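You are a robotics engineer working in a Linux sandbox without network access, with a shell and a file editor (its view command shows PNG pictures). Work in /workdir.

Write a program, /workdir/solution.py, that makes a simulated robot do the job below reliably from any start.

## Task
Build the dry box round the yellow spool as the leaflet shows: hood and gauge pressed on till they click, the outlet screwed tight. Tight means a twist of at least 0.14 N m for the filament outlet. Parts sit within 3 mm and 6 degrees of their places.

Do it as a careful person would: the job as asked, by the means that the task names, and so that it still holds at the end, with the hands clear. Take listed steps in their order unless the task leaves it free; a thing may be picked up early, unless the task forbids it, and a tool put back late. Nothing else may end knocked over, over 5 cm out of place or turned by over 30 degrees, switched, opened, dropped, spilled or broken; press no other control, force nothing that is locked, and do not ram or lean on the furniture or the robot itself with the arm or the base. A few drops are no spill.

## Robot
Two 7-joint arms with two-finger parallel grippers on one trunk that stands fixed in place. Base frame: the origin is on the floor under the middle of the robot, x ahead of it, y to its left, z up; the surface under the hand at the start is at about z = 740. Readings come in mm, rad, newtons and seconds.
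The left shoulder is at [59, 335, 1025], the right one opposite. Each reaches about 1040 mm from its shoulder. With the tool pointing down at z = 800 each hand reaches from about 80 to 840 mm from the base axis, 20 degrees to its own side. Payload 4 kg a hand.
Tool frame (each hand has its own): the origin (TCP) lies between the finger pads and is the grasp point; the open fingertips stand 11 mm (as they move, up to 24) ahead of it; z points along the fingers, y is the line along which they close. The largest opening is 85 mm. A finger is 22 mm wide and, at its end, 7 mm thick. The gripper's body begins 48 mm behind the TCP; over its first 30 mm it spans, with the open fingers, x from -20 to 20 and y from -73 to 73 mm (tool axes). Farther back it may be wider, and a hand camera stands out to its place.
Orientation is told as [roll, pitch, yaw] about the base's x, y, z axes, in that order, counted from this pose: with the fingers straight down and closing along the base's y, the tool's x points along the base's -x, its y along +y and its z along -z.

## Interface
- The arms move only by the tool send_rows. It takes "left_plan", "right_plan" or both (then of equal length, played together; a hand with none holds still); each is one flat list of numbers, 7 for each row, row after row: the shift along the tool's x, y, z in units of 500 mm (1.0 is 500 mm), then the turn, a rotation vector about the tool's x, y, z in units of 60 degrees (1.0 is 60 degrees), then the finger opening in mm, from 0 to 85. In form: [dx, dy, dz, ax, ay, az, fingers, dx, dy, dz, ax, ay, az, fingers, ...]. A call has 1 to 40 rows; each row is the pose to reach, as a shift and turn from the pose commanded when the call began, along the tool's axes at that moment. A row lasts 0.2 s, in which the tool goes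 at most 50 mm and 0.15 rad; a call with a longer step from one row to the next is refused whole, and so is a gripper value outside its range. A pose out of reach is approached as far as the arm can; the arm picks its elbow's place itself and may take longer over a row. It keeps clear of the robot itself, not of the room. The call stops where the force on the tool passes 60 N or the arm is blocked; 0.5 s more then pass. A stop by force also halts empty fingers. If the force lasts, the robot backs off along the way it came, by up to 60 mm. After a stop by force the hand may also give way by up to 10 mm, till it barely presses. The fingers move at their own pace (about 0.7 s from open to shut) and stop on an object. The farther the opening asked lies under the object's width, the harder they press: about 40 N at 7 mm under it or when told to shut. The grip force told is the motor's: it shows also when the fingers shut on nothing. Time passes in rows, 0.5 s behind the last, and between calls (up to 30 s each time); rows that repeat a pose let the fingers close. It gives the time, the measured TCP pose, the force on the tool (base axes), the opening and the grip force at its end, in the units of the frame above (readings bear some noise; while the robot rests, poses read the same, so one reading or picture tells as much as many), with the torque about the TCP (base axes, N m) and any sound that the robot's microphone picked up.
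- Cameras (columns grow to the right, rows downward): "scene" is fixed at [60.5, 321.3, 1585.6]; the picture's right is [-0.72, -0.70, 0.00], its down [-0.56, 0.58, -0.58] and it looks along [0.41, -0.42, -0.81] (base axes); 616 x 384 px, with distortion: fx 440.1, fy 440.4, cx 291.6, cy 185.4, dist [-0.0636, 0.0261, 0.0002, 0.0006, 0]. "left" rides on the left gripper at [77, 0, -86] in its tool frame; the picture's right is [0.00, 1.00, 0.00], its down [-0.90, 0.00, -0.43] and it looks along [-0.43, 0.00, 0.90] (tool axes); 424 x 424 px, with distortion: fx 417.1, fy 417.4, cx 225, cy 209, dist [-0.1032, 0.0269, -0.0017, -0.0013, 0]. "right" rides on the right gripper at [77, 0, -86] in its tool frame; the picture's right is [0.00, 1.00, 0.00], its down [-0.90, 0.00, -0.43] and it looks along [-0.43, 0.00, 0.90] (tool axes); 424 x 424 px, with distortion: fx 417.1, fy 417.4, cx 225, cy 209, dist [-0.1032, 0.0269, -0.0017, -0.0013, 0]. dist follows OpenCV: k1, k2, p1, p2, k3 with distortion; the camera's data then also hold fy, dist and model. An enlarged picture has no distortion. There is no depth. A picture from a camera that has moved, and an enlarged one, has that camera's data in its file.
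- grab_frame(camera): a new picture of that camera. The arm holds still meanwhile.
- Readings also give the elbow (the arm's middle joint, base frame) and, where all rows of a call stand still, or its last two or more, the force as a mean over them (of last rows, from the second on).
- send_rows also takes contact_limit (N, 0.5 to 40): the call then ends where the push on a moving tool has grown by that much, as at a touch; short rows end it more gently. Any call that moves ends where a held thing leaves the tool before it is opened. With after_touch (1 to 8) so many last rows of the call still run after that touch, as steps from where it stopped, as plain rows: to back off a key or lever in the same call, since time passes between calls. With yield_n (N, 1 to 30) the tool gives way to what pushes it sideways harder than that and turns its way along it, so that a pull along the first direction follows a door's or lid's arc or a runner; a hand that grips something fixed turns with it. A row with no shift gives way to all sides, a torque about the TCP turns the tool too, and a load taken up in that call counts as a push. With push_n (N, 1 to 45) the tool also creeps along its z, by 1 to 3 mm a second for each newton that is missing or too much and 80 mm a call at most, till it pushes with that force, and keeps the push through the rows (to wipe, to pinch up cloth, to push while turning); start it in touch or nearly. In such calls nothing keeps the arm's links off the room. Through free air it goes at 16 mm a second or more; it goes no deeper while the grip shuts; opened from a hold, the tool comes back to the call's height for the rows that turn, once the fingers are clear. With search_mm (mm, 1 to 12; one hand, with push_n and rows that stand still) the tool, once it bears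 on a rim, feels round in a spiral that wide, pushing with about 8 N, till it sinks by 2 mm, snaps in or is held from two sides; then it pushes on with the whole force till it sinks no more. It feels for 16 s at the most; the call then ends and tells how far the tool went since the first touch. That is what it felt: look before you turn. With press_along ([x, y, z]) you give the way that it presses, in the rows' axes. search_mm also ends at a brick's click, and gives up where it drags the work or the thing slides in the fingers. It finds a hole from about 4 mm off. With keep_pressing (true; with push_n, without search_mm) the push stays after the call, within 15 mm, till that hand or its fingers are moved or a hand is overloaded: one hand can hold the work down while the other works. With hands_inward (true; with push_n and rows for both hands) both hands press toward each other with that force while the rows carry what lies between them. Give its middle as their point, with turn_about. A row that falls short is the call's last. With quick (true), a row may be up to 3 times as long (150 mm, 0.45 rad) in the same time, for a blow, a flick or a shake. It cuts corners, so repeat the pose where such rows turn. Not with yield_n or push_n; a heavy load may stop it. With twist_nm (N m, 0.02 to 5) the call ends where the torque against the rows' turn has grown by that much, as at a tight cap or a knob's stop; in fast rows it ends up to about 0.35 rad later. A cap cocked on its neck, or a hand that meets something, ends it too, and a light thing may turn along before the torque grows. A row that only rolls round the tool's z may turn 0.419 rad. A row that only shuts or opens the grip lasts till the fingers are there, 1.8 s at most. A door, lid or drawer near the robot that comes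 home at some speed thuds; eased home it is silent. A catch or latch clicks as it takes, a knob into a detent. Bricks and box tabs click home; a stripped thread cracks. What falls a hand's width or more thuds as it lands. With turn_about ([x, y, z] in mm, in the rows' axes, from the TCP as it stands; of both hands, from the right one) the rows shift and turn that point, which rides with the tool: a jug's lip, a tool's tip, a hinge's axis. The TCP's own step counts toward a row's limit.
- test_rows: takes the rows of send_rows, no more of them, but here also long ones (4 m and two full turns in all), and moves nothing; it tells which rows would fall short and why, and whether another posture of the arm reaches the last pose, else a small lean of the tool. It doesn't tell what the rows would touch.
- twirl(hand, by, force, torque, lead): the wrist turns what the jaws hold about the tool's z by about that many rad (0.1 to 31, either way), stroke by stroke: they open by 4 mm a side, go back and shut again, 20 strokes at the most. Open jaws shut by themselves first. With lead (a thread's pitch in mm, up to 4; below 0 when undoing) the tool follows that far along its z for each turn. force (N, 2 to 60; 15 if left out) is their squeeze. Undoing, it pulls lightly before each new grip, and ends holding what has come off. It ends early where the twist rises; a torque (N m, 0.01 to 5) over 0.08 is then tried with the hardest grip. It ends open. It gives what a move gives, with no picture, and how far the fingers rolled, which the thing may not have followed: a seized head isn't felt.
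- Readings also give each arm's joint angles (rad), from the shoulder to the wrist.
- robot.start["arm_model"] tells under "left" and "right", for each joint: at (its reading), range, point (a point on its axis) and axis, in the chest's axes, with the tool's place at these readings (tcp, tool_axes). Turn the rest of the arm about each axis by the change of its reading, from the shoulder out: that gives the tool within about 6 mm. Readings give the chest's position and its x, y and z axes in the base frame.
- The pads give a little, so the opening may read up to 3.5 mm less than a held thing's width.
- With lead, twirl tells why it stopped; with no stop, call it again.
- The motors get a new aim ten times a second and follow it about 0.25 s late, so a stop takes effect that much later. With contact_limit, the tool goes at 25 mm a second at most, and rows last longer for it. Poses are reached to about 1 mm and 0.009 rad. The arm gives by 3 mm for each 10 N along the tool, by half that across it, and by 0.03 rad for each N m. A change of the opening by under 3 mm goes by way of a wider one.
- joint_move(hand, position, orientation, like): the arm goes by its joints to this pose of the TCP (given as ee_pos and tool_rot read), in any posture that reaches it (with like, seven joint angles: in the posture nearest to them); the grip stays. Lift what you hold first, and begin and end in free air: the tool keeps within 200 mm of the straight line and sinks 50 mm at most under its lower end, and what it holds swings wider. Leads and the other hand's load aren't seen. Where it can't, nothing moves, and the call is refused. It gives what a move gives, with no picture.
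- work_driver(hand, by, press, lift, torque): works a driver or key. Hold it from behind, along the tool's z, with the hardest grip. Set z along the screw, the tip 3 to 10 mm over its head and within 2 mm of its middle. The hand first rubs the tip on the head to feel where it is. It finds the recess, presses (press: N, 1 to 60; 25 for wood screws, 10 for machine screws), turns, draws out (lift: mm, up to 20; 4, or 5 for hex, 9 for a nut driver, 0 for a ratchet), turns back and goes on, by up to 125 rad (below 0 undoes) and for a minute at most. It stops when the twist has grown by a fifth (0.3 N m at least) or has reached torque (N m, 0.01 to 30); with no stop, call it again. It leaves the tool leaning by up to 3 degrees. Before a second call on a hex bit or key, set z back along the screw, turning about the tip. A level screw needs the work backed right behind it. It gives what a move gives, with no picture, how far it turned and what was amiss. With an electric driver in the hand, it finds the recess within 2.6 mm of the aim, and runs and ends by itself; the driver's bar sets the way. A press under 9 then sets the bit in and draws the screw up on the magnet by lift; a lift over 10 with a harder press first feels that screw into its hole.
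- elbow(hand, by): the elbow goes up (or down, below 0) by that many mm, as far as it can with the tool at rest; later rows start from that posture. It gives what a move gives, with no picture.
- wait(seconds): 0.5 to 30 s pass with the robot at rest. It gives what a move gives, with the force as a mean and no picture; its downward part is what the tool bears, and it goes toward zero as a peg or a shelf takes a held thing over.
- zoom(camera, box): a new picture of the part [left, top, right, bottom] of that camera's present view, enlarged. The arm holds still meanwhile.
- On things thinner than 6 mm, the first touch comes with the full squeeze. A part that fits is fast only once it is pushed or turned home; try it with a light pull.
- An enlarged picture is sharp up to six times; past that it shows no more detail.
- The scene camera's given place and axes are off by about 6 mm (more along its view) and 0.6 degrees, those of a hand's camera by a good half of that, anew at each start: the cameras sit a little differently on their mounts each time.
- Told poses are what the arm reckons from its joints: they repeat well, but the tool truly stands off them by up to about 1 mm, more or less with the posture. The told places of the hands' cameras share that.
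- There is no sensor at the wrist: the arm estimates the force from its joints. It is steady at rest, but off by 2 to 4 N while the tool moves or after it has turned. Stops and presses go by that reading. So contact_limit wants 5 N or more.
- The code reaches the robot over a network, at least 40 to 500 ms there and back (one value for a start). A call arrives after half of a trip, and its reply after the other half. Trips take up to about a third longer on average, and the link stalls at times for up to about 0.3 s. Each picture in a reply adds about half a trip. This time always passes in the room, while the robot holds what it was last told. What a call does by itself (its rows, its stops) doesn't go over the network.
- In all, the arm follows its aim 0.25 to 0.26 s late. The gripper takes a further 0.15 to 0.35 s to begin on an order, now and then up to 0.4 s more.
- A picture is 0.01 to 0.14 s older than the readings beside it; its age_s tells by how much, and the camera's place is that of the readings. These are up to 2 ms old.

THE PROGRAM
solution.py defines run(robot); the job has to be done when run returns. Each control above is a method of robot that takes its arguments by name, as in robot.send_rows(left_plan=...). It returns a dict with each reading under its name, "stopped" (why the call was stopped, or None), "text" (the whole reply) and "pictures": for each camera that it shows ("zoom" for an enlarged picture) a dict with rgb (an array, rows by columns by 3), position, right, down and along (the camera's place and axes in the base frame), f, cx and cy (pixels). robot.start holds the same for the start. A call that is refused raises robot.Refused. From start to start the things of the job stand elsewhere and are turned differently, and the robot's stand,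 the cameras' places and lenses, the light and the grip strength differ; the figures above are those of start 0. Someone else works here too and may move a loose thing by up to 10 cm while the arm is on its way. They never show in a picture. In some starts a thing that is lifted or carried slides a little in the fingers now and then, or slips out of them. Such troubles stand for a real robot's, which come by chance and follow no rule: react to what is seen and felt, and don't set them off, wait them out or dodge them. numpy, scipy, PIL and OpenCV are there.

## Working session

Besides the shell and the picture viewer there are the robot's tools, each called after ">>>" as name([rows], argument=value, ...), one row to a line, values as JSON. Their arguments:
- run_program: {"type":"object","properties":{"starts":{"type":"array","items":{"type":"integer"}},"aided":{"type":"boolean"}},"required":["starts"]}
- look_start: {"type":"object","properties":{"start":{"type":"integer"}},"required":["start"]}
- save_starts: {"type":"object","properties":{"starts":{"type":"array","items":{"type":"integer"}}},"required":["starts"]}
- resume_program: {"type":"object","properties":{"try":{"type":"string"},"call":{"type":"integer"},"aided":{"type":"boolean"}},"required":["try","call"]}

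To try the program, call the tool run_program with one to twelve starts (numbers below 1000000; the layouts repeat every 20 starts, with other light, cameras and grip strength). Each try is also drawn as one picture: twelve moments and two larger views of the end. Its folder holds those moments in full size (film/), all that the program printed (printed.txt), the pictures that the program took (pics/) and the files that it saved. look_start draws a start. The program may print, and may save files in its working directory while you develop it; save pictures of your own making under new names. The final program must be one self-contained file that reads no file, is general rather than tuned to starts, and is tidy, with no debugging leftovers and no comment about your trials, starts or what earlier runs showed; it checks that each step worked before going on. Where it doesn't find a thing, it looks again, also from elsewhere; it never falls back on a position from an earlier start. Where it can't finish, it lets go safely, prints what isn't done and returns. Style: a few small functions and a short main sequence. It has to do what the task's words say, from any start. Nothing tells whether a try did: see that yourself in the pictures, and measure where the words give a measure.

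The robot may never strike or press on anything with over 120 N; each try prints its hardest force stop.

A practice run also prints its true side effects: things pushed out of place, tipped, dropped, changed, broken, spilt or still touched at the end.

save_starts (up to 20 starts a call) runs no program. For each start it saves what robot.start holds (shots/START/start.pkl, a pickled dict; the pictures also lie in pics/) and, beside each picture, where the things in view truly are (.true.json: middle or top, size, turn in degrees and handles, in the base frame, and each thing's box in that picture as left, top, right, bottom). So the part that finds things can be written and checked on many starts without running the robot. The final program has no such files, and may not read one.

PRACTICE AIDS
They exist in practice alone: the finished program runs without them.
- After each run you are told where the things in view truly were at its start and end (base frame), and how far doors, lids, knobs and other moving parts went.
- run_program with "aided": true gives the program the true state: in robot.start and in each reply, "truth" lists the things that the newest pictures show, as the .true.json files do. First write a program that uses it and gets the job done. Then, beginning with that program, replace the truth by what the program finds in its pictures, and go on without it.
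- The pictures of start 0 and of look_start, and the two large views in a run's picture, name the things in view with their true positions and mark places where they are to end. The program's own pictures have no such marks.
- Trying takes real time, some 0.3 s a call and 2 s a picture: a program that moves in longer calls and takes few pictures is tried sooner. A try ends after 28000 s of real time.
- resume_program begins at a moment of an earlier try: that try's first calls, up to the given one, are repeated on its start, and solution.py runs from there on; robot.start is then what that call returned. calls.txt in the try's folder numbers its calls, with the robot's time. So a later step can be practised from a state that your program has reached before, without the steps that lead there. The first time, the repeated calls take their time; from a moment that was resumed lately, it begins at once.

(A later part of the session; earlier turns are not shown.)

View /tmp/m.png

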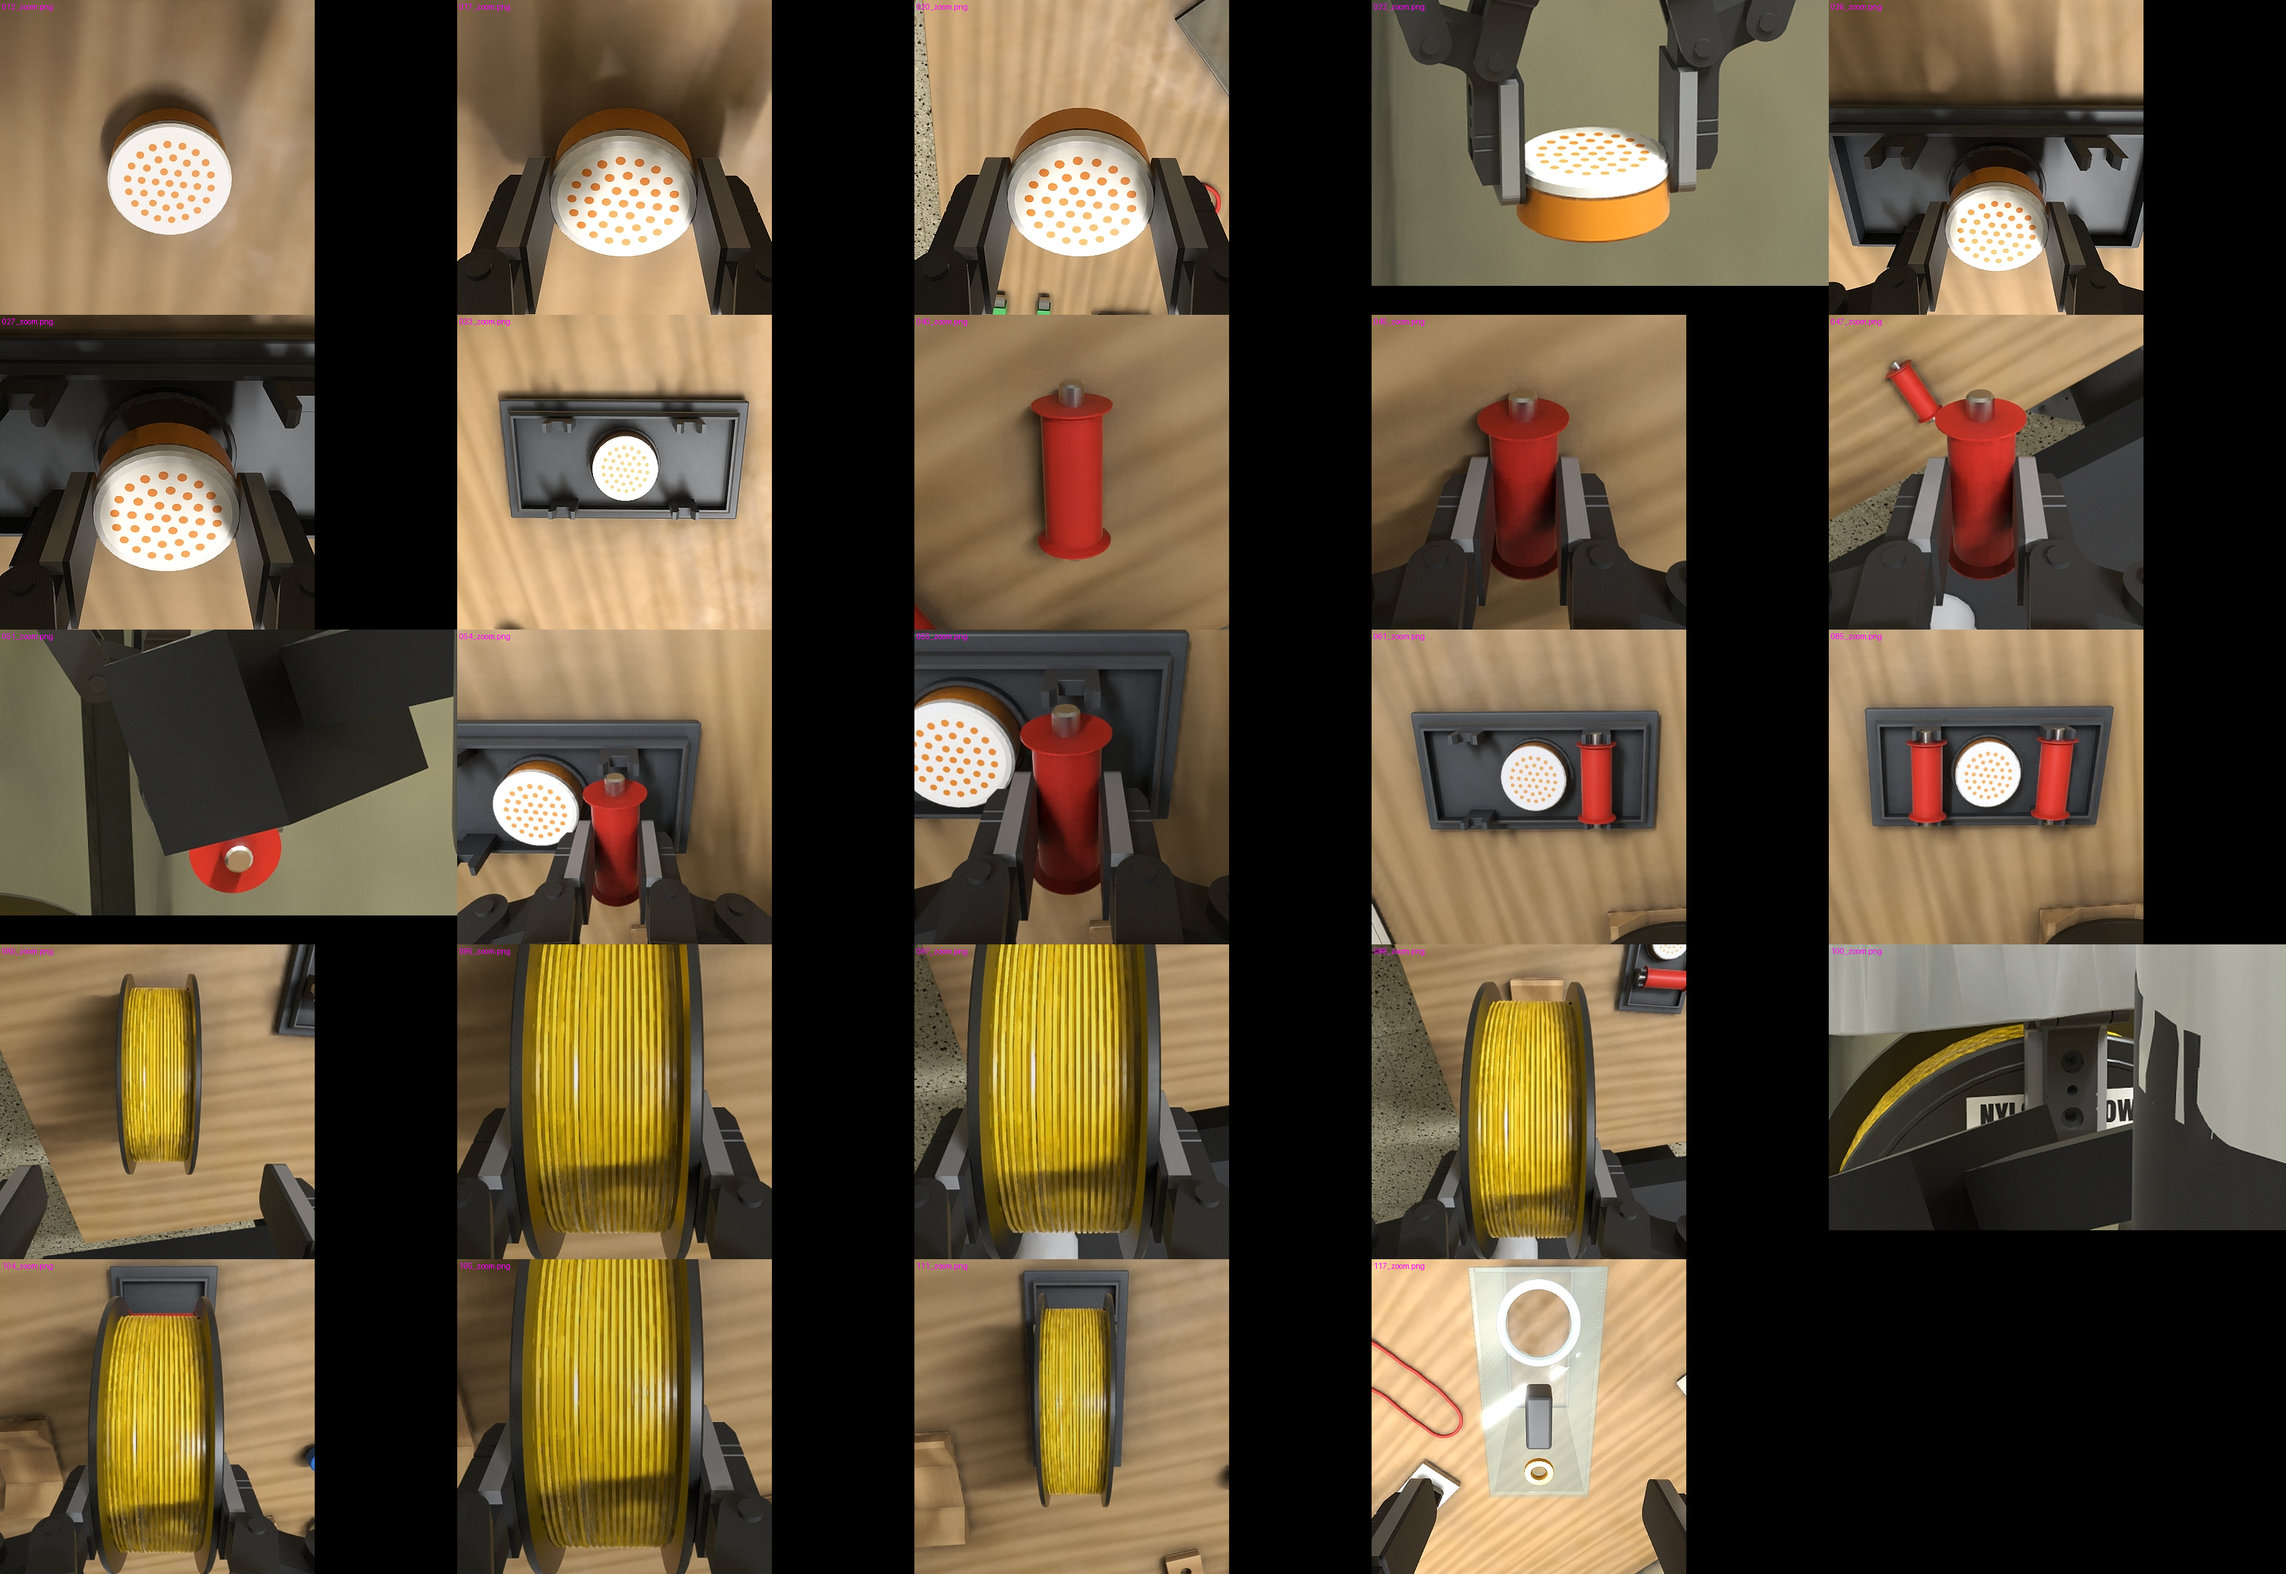

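```bash
cd /workdir; ls; ls dev runs; cat dev/lib0.py; cat dev/e5.py
```

```text
dev
mont.py
pics
runs
shots
solution.py
start0
tab.py
dev:
e1.py
e2.py
e3.py
e4.py
e5.py
lib0.py
t1.py
t2.py
t3.py
t4.py
t5.py
t6.py
t7.py
t8.py
vis0.py

runs:
002_start4
003_start4
004_start4
005_start4
006_start4
007_start4
008_start4
import numpy as np, time, pickle
from scipy.spatial.transform import Rotation as Rot
DOWN=np.diag([-1.,1,-1])
def tool(yaw,pitch=0,roll=0): return Rot.from_euler('xyz',[roll,pitch,yaw]).as_matrix()@DOWN
class R:
    def __init__(s,robot):
        s.r=robot; s.st=dict(robot.start); s.grip={h:(85. if s.st[h+'_gripper_force']<3 else 0.) for h in('left','right')}; s.log=[]
    def call(s,name,**k):
        t=time.time()
        o=getattr(s.r,name)(**k); s.st.update(o); s.last=o
        s.log.append((name,{a:b for a,b in k.items() if 'plan' not in a},{a:b for a,b in o.items()}))
        return o
    def pose(s,h):
        r=s.st[h+'_tool_rot']; return np.array(s.st[h+'_ee_pos']),tool(r[2],r[1],r[0])
    def rows(s,h,p,Rm,grip=None,step=40,n=None,turn=None):
        p0,R0=s.pose(h)
        d=R0.T@(np.array(p,float)-p0); rv=Rot.from_matrix(R0.T@Rm).as_rotvec()
        if turn is not None and abs(-rv[2]-turn)>np.pi: rv=rv*(1-2*np.pi/np.linalg.norm(rv))
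        n=n or max(1,int(np.ceil(max(np.linalg.norm(d)/step,np.linalg.norm(rv)/.14))))
        if grip is not None: s.grip[h]=grip
        return [float(x) for i in range(1,n+1) for x in [*(d*i/n/500),*(rv*i/n/(np.pi/3)),s.grip[h]]]
    def go(s,h,p,Rm,grip=None,step=40,hold=0,turn=None,n=None,**k):
        rows=s.rows(h,p,Rm,grip,step,n,turn); rows+=rows[-7:]*hold
        o=s.call('send_rows',**{h+'_plan':rows},**k); s.show(h,p); return o
    def show(s,h,p=None):
        o=s.st
        print(len(s.log),h[0],'p',o[h+'_ee_pos'],'e',None if p is None else np.round(np.array(o[h+'_ee_pos'])-p,1),'F',o[h+'_contact_force'],'w',o[h+'_gripper_width'],o[h+'_gripper_force'],[l for l in s.last['text'].split('\n') if not l.startswith(('time','left_','right_','chest','stops so')) and 'joints allow' not in l])
    def zoom(s,cam,pt,mm):
        c=s.call('grab_frame',camera=cam)['pictures'][cam] if False else None
        p,Rm=s.pose(cam); C=p+Rm@[77,0,-86]; A=np.array([[0,1,0],[-.9026,0,-.4304],[-.4304,0,.9026]])@Rm.T
        q=A@(np.array(pt)-C); u=q[:2]/q[2]; u=u*(1-.1*(u@u))*417+[218,210]; r=max(mm/q[2]*417,36)
        r=min(r,211); u=np.clip(u,r,423-r)
        return s.call('zoom',camera=cam,box=[int(u[0]-r),int(u[1]-r),int(u[0]+r),int(u[1]+r)])['pictures']['zoom']
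    def thing(s,name,k=0):
        return [t for t in s.truth if t['name']==name][k]
    def save(s,fn='log.pkl'): pickle.dump(s.log,open(fn,'wb'))
SIDE={'left':1,'right':-1}
def wrap(a): return (a+np.pi)%(2*np.pi)-np.pi
def azim(h,p): return np.arctan2(p[1]-330*SIDE[h],p[0]-60)
def goy(s,h,p,yaw,pitch=0,**k):
    """go, turning the way joint 7 allows"""
    p0,R0=s.pose(h); y0=s.st[h+'_tool_rot'][2]
    psi0=np.pi-SIDE[h]*s.st[h+'_joint angles'][6]
    psi0=psi0+wrap((y0-azim(h,p0))-psi0)
    psi1=(yaw-azim(h,p))%(2*np.pi)
    turn=psi1-psi0+azim(h,p)-azim(h,p0)
    pitch0=s.st[h+'_tool_rot'][1]; roll0=s.st[h+'_tool_rot'][0]
    n=int(np.ceil(max(np.linalg.norm(np.array(p)-p0)/k.pop('step',40),(abs(turn)+abs(pitch-pitch0))/.14,1)))
    if k.get('grip') is not None: s.grip[h]=k['grip']
    k.pop('grip',None)
    P=[(p0+(np.array(p)-p0)*i/n, tool(y0+turn*i/n,pitch0+(pitch-pitch0)*i/n,roll0*(1-i/n))) for i in range(1,n+1)]
    P+=[P[-1]]*k.pop('hold',0)
    for j in range(0,len(P),40):
        p0,R0=s.pose(h)
        rows=[float(x) for q,M in P[j:j+40] for x in [*(R0.T@(q-p0)/500),*(Rot.from_matrix(R0.T@M).as_rotvec()/(np.pi/3)),s.grip[h]]]
        o=s.call('send_rows',**{h+'_plan':rows},**k)
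    s.show(h,p); return o
R.goy=goy
def home(s,h,p,yaw):
    az=azim(h,p); psi=(yaw-az)%(2*np.pi)
    try:
        o=s.call('joint_move',hand=h,position=[float(x) for x in p],orientation=[0,0,float(wrap(yaw))],like=[float(x) for x in [-SIDE[h]*az,.3,0,1.4,0,1.4,SIDE[h]*(np.pi-psi)]])
        s.show(h,p)
    except s.r.Refused as e: print('REFUSED',e)
R.home=home
def szoom(s,pt,mm):
    if not hasattr(s,'scam'): s.scam=s.call('grab_frame',camera='scene')['pictures']['scene']
    c=s.scam; q=np.array([c['right'],c['down'],c['along']])@(np.array(pt)-c['position'])
    u=q[:2]/q[2]; u=u*(1+c['dist'][0]*(u@u))*c['f']+[c['cx'],c['cy']]; r=mm/q[2]*c['f']
    box=[max(0,u[0]-r*1.6),max(0,u[1]-r),min(615,u[0]+r*1.6),min(383,u[1]+r)]
    try: s.call('zoom',camera='scene',box=[int(b) for b in box])
    except s.r.Refused as e: print('REFUSED',e)
R.szoom=szoom
def tip(w): return 57.15*np.sqrt(1-(w/114.3-.085)**2)-31.9
def T(r,name,k=0):
    t=r.thing(name,k); return np.array(t['centre']),np.radians(t['yaw'])
def report(r,names):
    for t in r.st['truth']:
        if t['name'] in names: print('      ',t['name'],t['centre'],t['yaw'],t['tilt'])
def inhand(r,h,mm=45,dz=15):
    p,Rm=r.pose(h); r.zoom(h,p+Rm@[0,0,dz],mm)
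def pick(r,h,c,yaw,z,w,up=1000,opening=None):
    p=r.pose(h)[0]
    if p[2]<up: r.goy(h,[p[0],p[1],up],r.st[h+'_tool_rot'][2])
    r.goy(h,[c[0],c[1],up],yaw,grip=85)
    r.goy(h,[c[0],c[1],z+70],yaw,hold=1); r.zoom(h,c,max(w,40)*1.3 if z<800 else 110)
    r.goy(h,[c[0],c[1],z+20],yaw,grip=opening or min(85,w+20),hold=1)
    r.goy(h,[c[0],c[1],z],yaw,contact_limit=12)
    r.goy(h,[c[0],c[1],z],yaw,grip=0,hold=1); inhand(r,h)
    r.goy(h,[c[0],c[1],up],yaw,step=30); inhand(r,h)
def put(r,h,c,yaw,z,w,up=1000,lim=8,over=3,rel=True):
    r.goy(h,[c[0],c[1],up],yaw,hold=1); r.szoom([c[0],c[1],up-20],40)
    r.goy(h,[c[0],c[1],z+25],yaw,hold=1)
    r.goy(h,[c[0],c[1],z+18],yaw,hold=1); r.call('zoom',camera=h,box=[0,0,424,424]); inhand(r,h)
    r.goy(h,[c[0],c[1],z-over],yaw,contact_limit=lim,step=3)
    if rel: release(r,h,w,up)
def release(r,h,w,up):
    p=r.pose(h)[0]; yaw=r.st[h+'_tool_rot'][2]
    r.goy(h,p,yaw,grip=w,hold=2); r.goy(h,p+[0,0,50],yaw); r.goy(h,[p[0],p[1],up],yaw,grip=85)
def run(robot):
    r=R(robot); r.truth=robot.start['truth']
    r.truth=[{'name': 'dry box base', 'centre': [551.0, 27.0, 760.0], 'yaw': 165.0}, {'name': 'spool roller', 'centre': [342.0, 73.0, 753.0], 'yaw': -122.0}, {'name': 'spool roller', 'centre': [320.0, 165.0, 753.0], 'yaw': -93.0}, {'name': 'desiccant pod', 'centre': [377.0, -250.0, 749.0], 'yaw': 117.0}, {'name': 'small filament spool', 'centre': [486.0, 197.0, 817.0], 'yaw': -11.0}, {'name': 'dry box hood', 'centre': [539.0, -293.0, 840.0], 'yaw': -48.0}, {'name': 'humidity gauge', 'centre': [308.0, -108.0, 749.0], 'yaw': 142.0}, {'name': 'filament outlet', 'centre': [421.0, -102.0, 754.0], 'yaw': -47.0}, {'name': 'spool chock', 'centre': [486.0, 197.0, 753.0], 'yaw': -11.0}, {'name': 'outlet stand', 'centre': [325.0, -30.0, 747.0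], 'yaw': -90.0}, {'name': 'dry box leaflet', 'centre': [808.0, -9.0, 873.0], 'yaw': -94.0}, {'name': 'red motor lead', 'centre': [449.0, -450.0, 743.0], 'yaw': None}]
    h='right'; b,by=T(r,'dry box base'); by=np.radians(164.7); ex=np.array([np.cos(by),np.sin(by),0])
    r.goy(h,[350,-500,1100],-1.2); h='left'
    for k in (0,1):
        c,y=T(r,'spool roller',k)
        pick(r,h,c,y+np.pi*1.5,753-5.5+tip(21),21)
        put(r,h,b+ex*42*(1-2*k),by-np.pi/2,740+32-3+tip(21),27,over=0); r.zoom(h,b,105); report(r,['spool roller','dry box base'])
    c,y=T(r,'small filament spool')
    pick(r,h,c,y+np.pi,875,44,up=1060,opening=70); r.call('zoom',camera=h,box=[0,0,424,424])
    put(r,h,b,by,875+24,64,up=1060,over=5); r.zoom(h,b+[0,0,80],105); report(r,['small filament spool','spool roller','dry box base'])
    r.goy('left',[300,500,1100],1.2); h='right'
    c,y=T(r,'dry box hood'); ey=np.array([np.cos(y),np.sin(y),0])
    pick(r,h,c+ey*4+[0,0,80],y,740+202.5,16,up=1125); r.call('zoom',camera=h,box=[0,0,424,424])
    r.goy(h,(b+ex*4)*[1,1,0]+[0,0,1125],by); r.call('zoom',camera=h,box=[0,0,424,424]); r.szoom([b[0],b[1],900],150)
    r.save()
```

```bash
cd /workdir; cat dev/vis0.py; cat mont.py; cat tab.py; tail -n 12 runs/008_start4/calls.txt; ls runs/008_start4 runs/008_start4/pics | head -80
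```

```text
import numpy as np, cv2, pickle
from scipy.spatial.transform import Rotation as Rot
from scipy.optimize import least_squares
from scipy.ndimage import map_coordinates, gaussian_filter
ANOM=Rot.from_matrix([[0,1,0],[-.9026,0,-.4305],[-.4305,0,.9026]]).as_matrix()
class View:
    def __init__(s,pic,mount=np.zeros(6),hand=None,tool=None):
        s.rgb=pic['rgb'].astype(np.float32); s.pic=pic; s.hand=hand; s.tool=tool
        s.C0=np.array(pic['position'],float); s.A0=Rot.from_matrix(np.array([pic['right'],pic['down'],pic['along']])).as_matrix()
        if tool is not None:
            s.R=s.A0.T@ANOM; s.p=tool[0]; s.Ctold=s.C0; s.C0=s.p+s.R@[77,0,-87]
        s.f=pic['f']; s.c=np.array([pic['cx'],pic['cy']]); s.set(mount)
    def set(s,m):
        s.C=s.C0+m[:3]@s.A0; s.A=Rot.from_rotvec(np.asarray(m[3:6])/100).as_matrix()@s.A0
        s.dc=m[6] if len(m)>6 else 0
    def project(s,P):
        q=(P-s.C)@s.A.T; return q[...,:2]/q[...,2:]*s.f+s.c+s.dc
    def ray(s,u):
        u=(np.asarray(u,float)-s.c-s.dc)/s.f; return np.concatenate([u,np.ones_like(u[...,:1])],-1)@s.A
    def onplane(s,u,z):
        d=s.ray(u); return s.C+d*((z-s.C[2])/d[...,2:])
def place(P,pose):
    return P@Rot.from_euler('z',pose[3]).as_matrix().T+pose[:3]
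def box(l,w,z0,z1,x=0,y=0): return np.array([[x+a*l/2,y+b*w/2,z] for a in(-1,1) for b in(-1,1) for z in(z0,z1)])
def disc(d,*zs,x=0,y=0,n=48):
    a=np.arange(n)*2*np.pi/n
    return np.array([[x+d/2*np.cos(t),y+d/2*np.sin(t),z] for z in zs for t in a])
def outline(v,W,spacing=4):
    """indices i,j, fraction, outward normal"""
    u=v.project(W); h=cv2.convexHull(u.astype(np.float32),returnPoints=False)[:,0]; k=np.roll(h,-1)
    e=u[k]-u[h]; L=np.linalg.norm(e,axis=1); cum=np.concatenate([[0],np.cumsum(L)])
    s=np.arange(spacing/2,cum[-1],spacing); m=np.searchsorted(cum,s)-1
    n=np.c_[e[m,1],-e[m,0]]/L[m,None]
    return h[m],k[m],((s-cum[m])/L[m])[:,None],n
def edges(img,u,n,r):
    t=np.arange(-r-1,r+1.01,.5); q=u[:,None]+n[:,None]*t[None,:,None]
    prof=map_coordinates(img,[q[...,1],q[...,0]],order=1,cval=np.nan)
    g=np.nan_to_num(prof[:,:-2]-prof[:,2:],nan=-1); t=t[1:-1]
    k=np.clip(g.argmax(1),1,len(t)-2); i=np.arange(len(u)); a,b,c=g[i,k-1],g[i,k],g[i,k+1]
    off=t[k]+.25*np.clip((a-c)/np.minimum(a-2*b+c,-1e-9),-2,2)
    return off,np.where((g.min(1)>-1)&(b>=a)&(b>=c),b,0)
def load(run):
    L=pickle.load(open(f'/workdir/runs/{run}/log.pkl','rb')); V={}; st={}
    for i,(n,k,o) in enumerate(L):
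        st.update(o)
        if n=='zoom' and 'zoom' in o['pictures']:
            h=k['camera']; tool=None
            if h!='scene':
                r=st[h+'_tool_rot']; tool=(np.array(st[h+'_ee_pos']),Rot.from_euler('xyz',r).as_matrix()@np.diag([-1.,1,-1]),st[h+'_gripper_width'])
            V[i+1]=View(o['pictures']['zoom'],hand=h,tool=tool); V[i+1].truth=o.get('truth')
    return V,L
def rectify(v,pose,z,ext,res):
    xs=np.arange(ext[0],ext[1],res); ys=np.arange(ext[3],ext[2],-res); X,Y=np.meshgrid(xs,ys)
    u=v.project(place(np.stack([X,Y,X*0+z],-1),pose)).astype(np.float32)
    return cv2.remap(v.rgb,u[...,0],u[...,1],cv2.INTER_LINEAR)
def draw(v,solids,scale=2,gamma=1,col=(0,255,0)):
    im=cv2.resize((255*(v.rgb/255)**gamma).astype(np.uint8),None,fx=scale,fy=scale,interpolation=cv2.INTER_CUBIC)
    for W in solids:
        u=(v.project(W)+.5)*scale-.5; h=cv2.convexHull(u.astype(np.float32))[:,0]
        cv2.polylines(im,[np.round(h*16).astype(np.int32)],True,col,1,cv2.LINE_AA,4)
    return im
def save(fn,ims,n=3):
    h=max(i.shape[0] for i in ims); w=max(i.shape[1] for i in ims)
    W=np.zeros((h*((len(ims)+n-1)//n),w*min(n,len(ims)),3),np.uint8)
    for k,i in enumerate(ims): W[h*(k//n):h*(k//n)+i.shape[0],w*(k%n):w*(k%n)+i.shape[1]]=np.clip(i,0,255)
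    cv2.imwrite(fn,W[...,::-1])
def gfit(views,model,x0,score,radii=(14,7,4,3,3),setup=None,prior=None,verbose=True):
    """model(x,v)-> list of (world pts,sign); general offline fit"""
    x=np.array(x0,float); imgs=[score(v.rgb) for v in views]
    for r in radii:
        if setup: setup(x)
        obs=[]
        for v,img in zip(views,imgs):
            for si,(W,sg) in enumerate(model(x,v)):
                i,j,t,n=outline(v,W); u=v.project(W[i]*(1-t)+W[j]*t)
                im=img[si] if isinstance(img,list) else img
                off,g=edges(im*sg,u,n,r); ok=g>.35*np.percentile(g,80)
                obs.append((v,si,i[ok],j[ok],t[ok],n[ok],(u*n).sum(1)[ok]+off[ok]))
        def res(x,split=False):
            if setup: setup(x)
            M={id(v):model(x,v) for v in views}; out=[]
            for v,si,i,j,t,n,d in obs:
                W=M[id(v)][si][0]; out.append((v.project(W[i]*(1-t)+W[j]*t)*n).sum(1)-d)
            if split: return out
            if prior: out.append(prior(x))
            return np.concatenate(out)
        s=least_squares(res,x,loss='cauchy',f_scale=max(.4,r/6),x_scale='jac'); x=s.x
    if verbose: print('med|r|',[f'{np.median(abs(o)):.2f}/{np.median(o):+.2f}' for o in res(x,True)])
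    return x
def grid(v,pose,fn,ext,res,step=5,gamma=.6):
    xs=np.arange(ext[0],ext[1],res); ys=np.arange(ext[3],ext[2],-res); X,Y=np.meshgrid(xs,ys)
    u=v.project(place(np.stack(fn(X,Y),-1),pose)).astype(np.float32)
    im=(255*(cv2.remap(v.rgb,u[...,0],u[...,1],cv2.INTER_CUBIC).clip(0,255)/255)**gamma).astype(np.uint8).copy()
    for x in np.arange(np.ceil(ext[0]/step)*step,ext[1],step):
        for y in np.arange(np.ceil(ext[2]/step)*step,ext[3],step):
            i,j=int(round((x-ext[0])/res)),int(round((ext[3]-y)/res)); cv2.drawMarker(im,(i,j),(0,255,0),cv2.MARKER_CROSS,3,1)
        if x%(2*step)==0: cv2.putText(im,f'{x:.0f}',(int((x-ext[0])/res)-8,12),0,.4,(255,255,0))
    for y in np.arange(np.ceil(ext[2]/step)*step,ext[3],step):
        if y%(2*step)==0: cv2.putText(im,f'{y:.0f}',(2,int((ext[3]-y)/res)+4),0,.4,(255,255,0))
    return im
import sys
from PIL import Image, ImageDraw
out=sys.argv[1]; n=int(sys.argv[2]); fs=sys.argv[3:]
ims=[Image.open(f).convert('RGB') for f in fs]
w=max(i.width for i in ims); h=max(i.height for i in ims)
W=Image.new('RGB',(w*n,h*((len(ims)+n-1)//n)))
for k,i in enumerate(ims):
    ImageDraw.Draw(i).text((3,3),fs[k].split('/')[-1],fill=(255,0,255))
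    W.paste(i,(w*(k%n),h*(k//n)))
W.save(out)
import json,glob,pickle
names=['dry box base','spool roller','desiccant pod','small filament spool','dry box hood','humidity gauge','filament outlet','outlet stand','dry box leaflet']
for s in range(20):
    t={}
    for c in ['scene','left','right']:
        for th in json.load(open(f'shots/{s}/pics/000_{c}.true.json'))['things']:
            t[(th['name'],tuple(th['centre']))]=th
    d=pickle.load(open(f'shots/{s}/start.pkl','rb'))
    print('==',s,d['left_ee_pos'],d['right_ee_pos'],d['pictures']['scene']['position'],d['chest position'])
    for n in names:
        for k,th in t.items():
            if k[0]==n: print('   ',n,th['centre'],th.get('size'),th.get('yaw'),th.get('tilt'))
    print('    other:',[ (k[0],k[1]) for k in t if k[0] not in names and k[0]!='spool chock'])
94 123.8 s send_rows
95 123.9 s zoom
96 125.7 s send_rows
97 127.1 s send_rows
98 128.7 s send_rows
99 128.8 s zoom
100 130.8 s send_rows
101 130.9 s zoom
102 131.1 s zoom
103 136.0 s send_rows
104 136.1 s zoom
105 136.3 s zoom
runs/008_start4:
calls.txt
film
film.png
log.pkl
pics
printed.txt
solution.py

runs/008_start4/pics:
040_zoom.json
040_zoom.png
045_zoom.json
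045_zoom.png
047_zoom.json
047_zoom.png
050_scene.json
050_scene.png
051_zoom.json
051_zoom.png
054_zoom.json
054_zoom.png
055_zoom.json
055_zoom.png
061_zoom.json
061_zoom.png
065_zoom.json
065_zoom.png
070_zoom.json
070_zoom.png
072_zoom.json
072_zoom.png
075_zoom.json
075_zoom.png
078_zoom.json
078_zoom.png
079_zoom.json
079_zoom.png
085_zoom.json
085_zoom.png
090_zoom.json
090_zoom.png
095_zoom.json
095_zoom.png
097_zoom.json
097_zoom.png
098_zoom.json
098_zoom.png
100_zoom.json
100_zoom.png
104_zoom.json
104_zoom.png
105_zoom.json
105_zoom.png
111_zoom.json
111_zoom.png
117_zoom.json
117_zoom.png
122_zoom.json
122_zoom.png
124_zoom.json
124_zoom.png
125_zoom.json
125_zoom.png
128_zoom.json
128_zoom.png
129_zoom.json
129_zoom.png
```

```bash
cd /workdir; cd runs/008_start4/pics; python ../../../mont.py /tmp/m.png 3 117_zoom.png 122_zoom.png 124_zoom.png 125_zoom.png 128_zoom.png 129_zoom.png; cd /workdir; cat dev/t6.py dev/t8.py; python tab.py | cut -c1-150 | grep -v other | awk '{printf "%s;", $0} /leaflet/{print ""}' | sed 's/  */ /g' | cut -c1-700 | head -3
```

```text
exec(open('t2.py').read().split("def res(x")[0].replace('print(','(' ))
E=[Rot.from_matrix(v.R@v.tool[1].T).as_rotvec()*1000 for v in V.values() if v.tool]; print('world rot diff',np.mean(E,0),np.std(E,0))
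def dark(rgb):
    b=gaussian_filter(rgb,(.6,.6,0)); return -(b[...,0]-.5*b[...,2])
fs=[V[k] for k in (8,9,10,17,18,19,22,23,24,31,32,33,36,37,38)]
def pad(sg,hw,tip,r,yin,th,ra):
    a=np.linspace(0,np.pi/2,7)
    prof=[(s*(hw-r+r*np.cos(t)),tip-ra+ra*np.sin(t)) for s in(-1,1) for t in a]+[(-hw,-22),(hw,-22)]
    return np.array([[x,sg*y,z] for x,z in prof for y in(yin,yin+th)])
def setup(x):
    for v in vs+fs: v.set(x[:6])
def model(x,v): return [(pad(sg,*x[6:12])@v.R.T+v.p,1) for sg in(-1,1)]
def prior(x):
    o=[(v.project(pat[i]*x[15]+x[12:15])-d).mean(0)*3 for v,d,i in zip(vs,D,idx)]
    o+=[(v.project(pat[i]*x[15]+x[12:15]).std(0)-d.std(0))*10 for v,d,i in zip(vs,D,idx)]
    return np.r_[np.concatenate(o),(x[14]-758)*30]*3
x=gfit(fs,model,np.r_[-.3,-6,2,.1,.2,.5,11,11,5,42.6,6.5,5,377,-250,758,.968],dark,radii=(14,8,5,3,3,3),setup=setup,prior=prior)
print(x); setup(x); pickle.dump(x,open('/tmp/xf.pkl','wb'))
for k in (8,17,22,31,36):
    v=V[k]
    y=gfit([v],lambda y,v:model(x,v),x[:6],dark,radii=(3,3),verbose=False,setup=lambda y:v.set(np.r_[y[:3],x[3:5],y[5]]),prior=lambda y:y[3:5]-x[3:5]); print(y-x[:6])
setup(x)
save('/tmp/m.png',[draw(v,[m[0] for m in model(x,v)],gamma=.6,scale=1) for v in fs[3:6]],3)
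from vis0 import *
np.set_printoptions(precision=2,suppress=True,linewidth=200)
V,L=load('004_start4'); m=pickle.load(open('/tmp/xf.pkl','rb'))[:6]
for v in V.values(): v.set(m)
vs=[V[k] for k in (79,82,85,88)]
def sc(rgb):
    b=gaussian_filter(rgb,(.6,.6,0)); return [b[...,2],b[...,2],b[...,0]-b[...,2],b[...,0]-b[...,2],-b[...,1],-(b[...,0]-b[...,2])]
def model(x,v):
    p=np.r_[x[0],x[1],740,x[2]]
    S=[(disc(x[4],x[5],x=x[3]),1),(disc(x[6],x[7],x=x[3]),-1),(disc(x[9],x[10],x[11],x=x[8]),1),(disc(x[12],x[11],x=x[8]),-1),(box(x[13],x[14],x[10],x[15]),1),(box(x[16],x[17],0,x[18]),1)]
    return [(place(a,p),s) for a,s in S]
x0=np.r_[539,-293,np.radians(-48),-50,50,180,40,180,55,22,176,180,10,38,15,200,161,77,176]
x=gfit(vs,model,x0,sc,radii=(12,8,5,3,3,3),prior=lambda x:(x-x0)*.1)
print(x,np.degrees(x[2])); p=np.r_[x[0],x[1],740,x[2]]
V5,_=load('005_start4')
for v in V5.values(): v.set(m)
save('/tmp/m.png',[draw(v,[m[0] for m in model(x,v)],gamma=1,scale=2) for v in vs[:2]],2)
== 0 [506.4, 195.2, 1012.6] [530.3, -334.7, 1013.3] [ 60.5 321.3 1585.6] [-0.2, -0.1, 1024.8]; dry box base [402.0, -61.0, 760.0] [168.0, 84.0, 40.0] 29.0 0; spool roller [298.0, 64.0, 753.0] [26.0, 26.0, 64.0] -63.0 90; spool roller [368.0, 143.0, 753.0] [26.0, 26.0, 64.0] -86.0 90; desiccant pod [259.0, -204.0, 749.0] [44.0, 44.0, 18.0] -137.0 0; small filament spool [482.0, 127.0, 817.0] [140.0, 140.0, 44.0] -59.0 90; dry box hood [415.0, -293.0, 840.0] [161.0, 77.0, 200.0] 109.0 0; humidity gauge [302.0, -309.0, 749.0] [45.0, 45.0, 19.0] 146.0 0; filament outlet [272.0, -139.0, 754.0] [26.0, 26.0, 28.0] -17.0 0; outlet stand [275.0, -80.0, 747.0] [36.0, 36.0, 14.0] -90.0 0; dry box leafl
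== 1 [471.1, 271.5, 1042.6] [525.4, -138.6, 1017.8] [ 205.8 -722.4 1378.5] [0.0, 0.2, 1024.7]; dry box base [433.0, -3.0, 760.0] [168.0, 84.0, 40.0] -98.0 0; spool roller [348.0, 153.0, 753.0] [26.0, 26.0, 64.0] -79.0 90; spool roller [352.0, 285.0, 753.0] [26.0, 26.0, 64.0] -95.0 90; desiccant pod [432.0, -282.0, 749.0] [44.0, 44.0, 18.0] -86.0 0; small filament spool [590.0, 192.0, 817.0] [140.0, 140.0, 44.0] -13.0 90; dry box hood [551.0, -147.0, 840.0] [161.0, 77.0, 200.0] 93.0 0; humidity gauge [345.0, -260.0, 749.0] [45.0, 45.0, 19.0] -96.0 0; filament outlet [335.0, 48.0, 754.0] [26.0, 26.0, 28.0] 71.0 0; outlet stand [325.0, -30.0, 747.0] [36.0, 36.0, 14.0] -90.0 0; dry box leaflet [
== 2 [479.3, 257.0, 1070.6] [521.2, -152.2, 990.7] [ 318.5 -957.8 1673.7] [-0.0, -0.0, 1024.7]; dry box base [519.0, -28.0, 760.0] [168.0, 84.0, 40.0] -93.0 0; spool roller [365.0, 57.0, 753.0] [26.0, 26.0, 64.0] -106.0 90; spool roller [524.0, 233.0, 753.0] [26.0, 26.0, 64.0] -63.0 90; desiccant pod [669.0, -34.0, 749.0] [44.0, 44.0, 18.0] -88.0 0; small filament spool [595.0, 139.0, 817.0] [140.0, 140.0, 44.0] -18.0 90; dry box hood [514.0, -245.0, 840.0] [161.0, 77.0, 200.0] -100.0 0; humidity gauge [410.0, -263.0, 749.0] [45.0, 45.0, 19.0] -172.0 0; filament outlet [433.0, -17.0, 754.0] [26.0, 26.0, 28.0] -174.0 0; outlet stand [375.0, -80.0, 747.0] [36.0, 36.0, 14.0] -90.0 0; dry box le
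```

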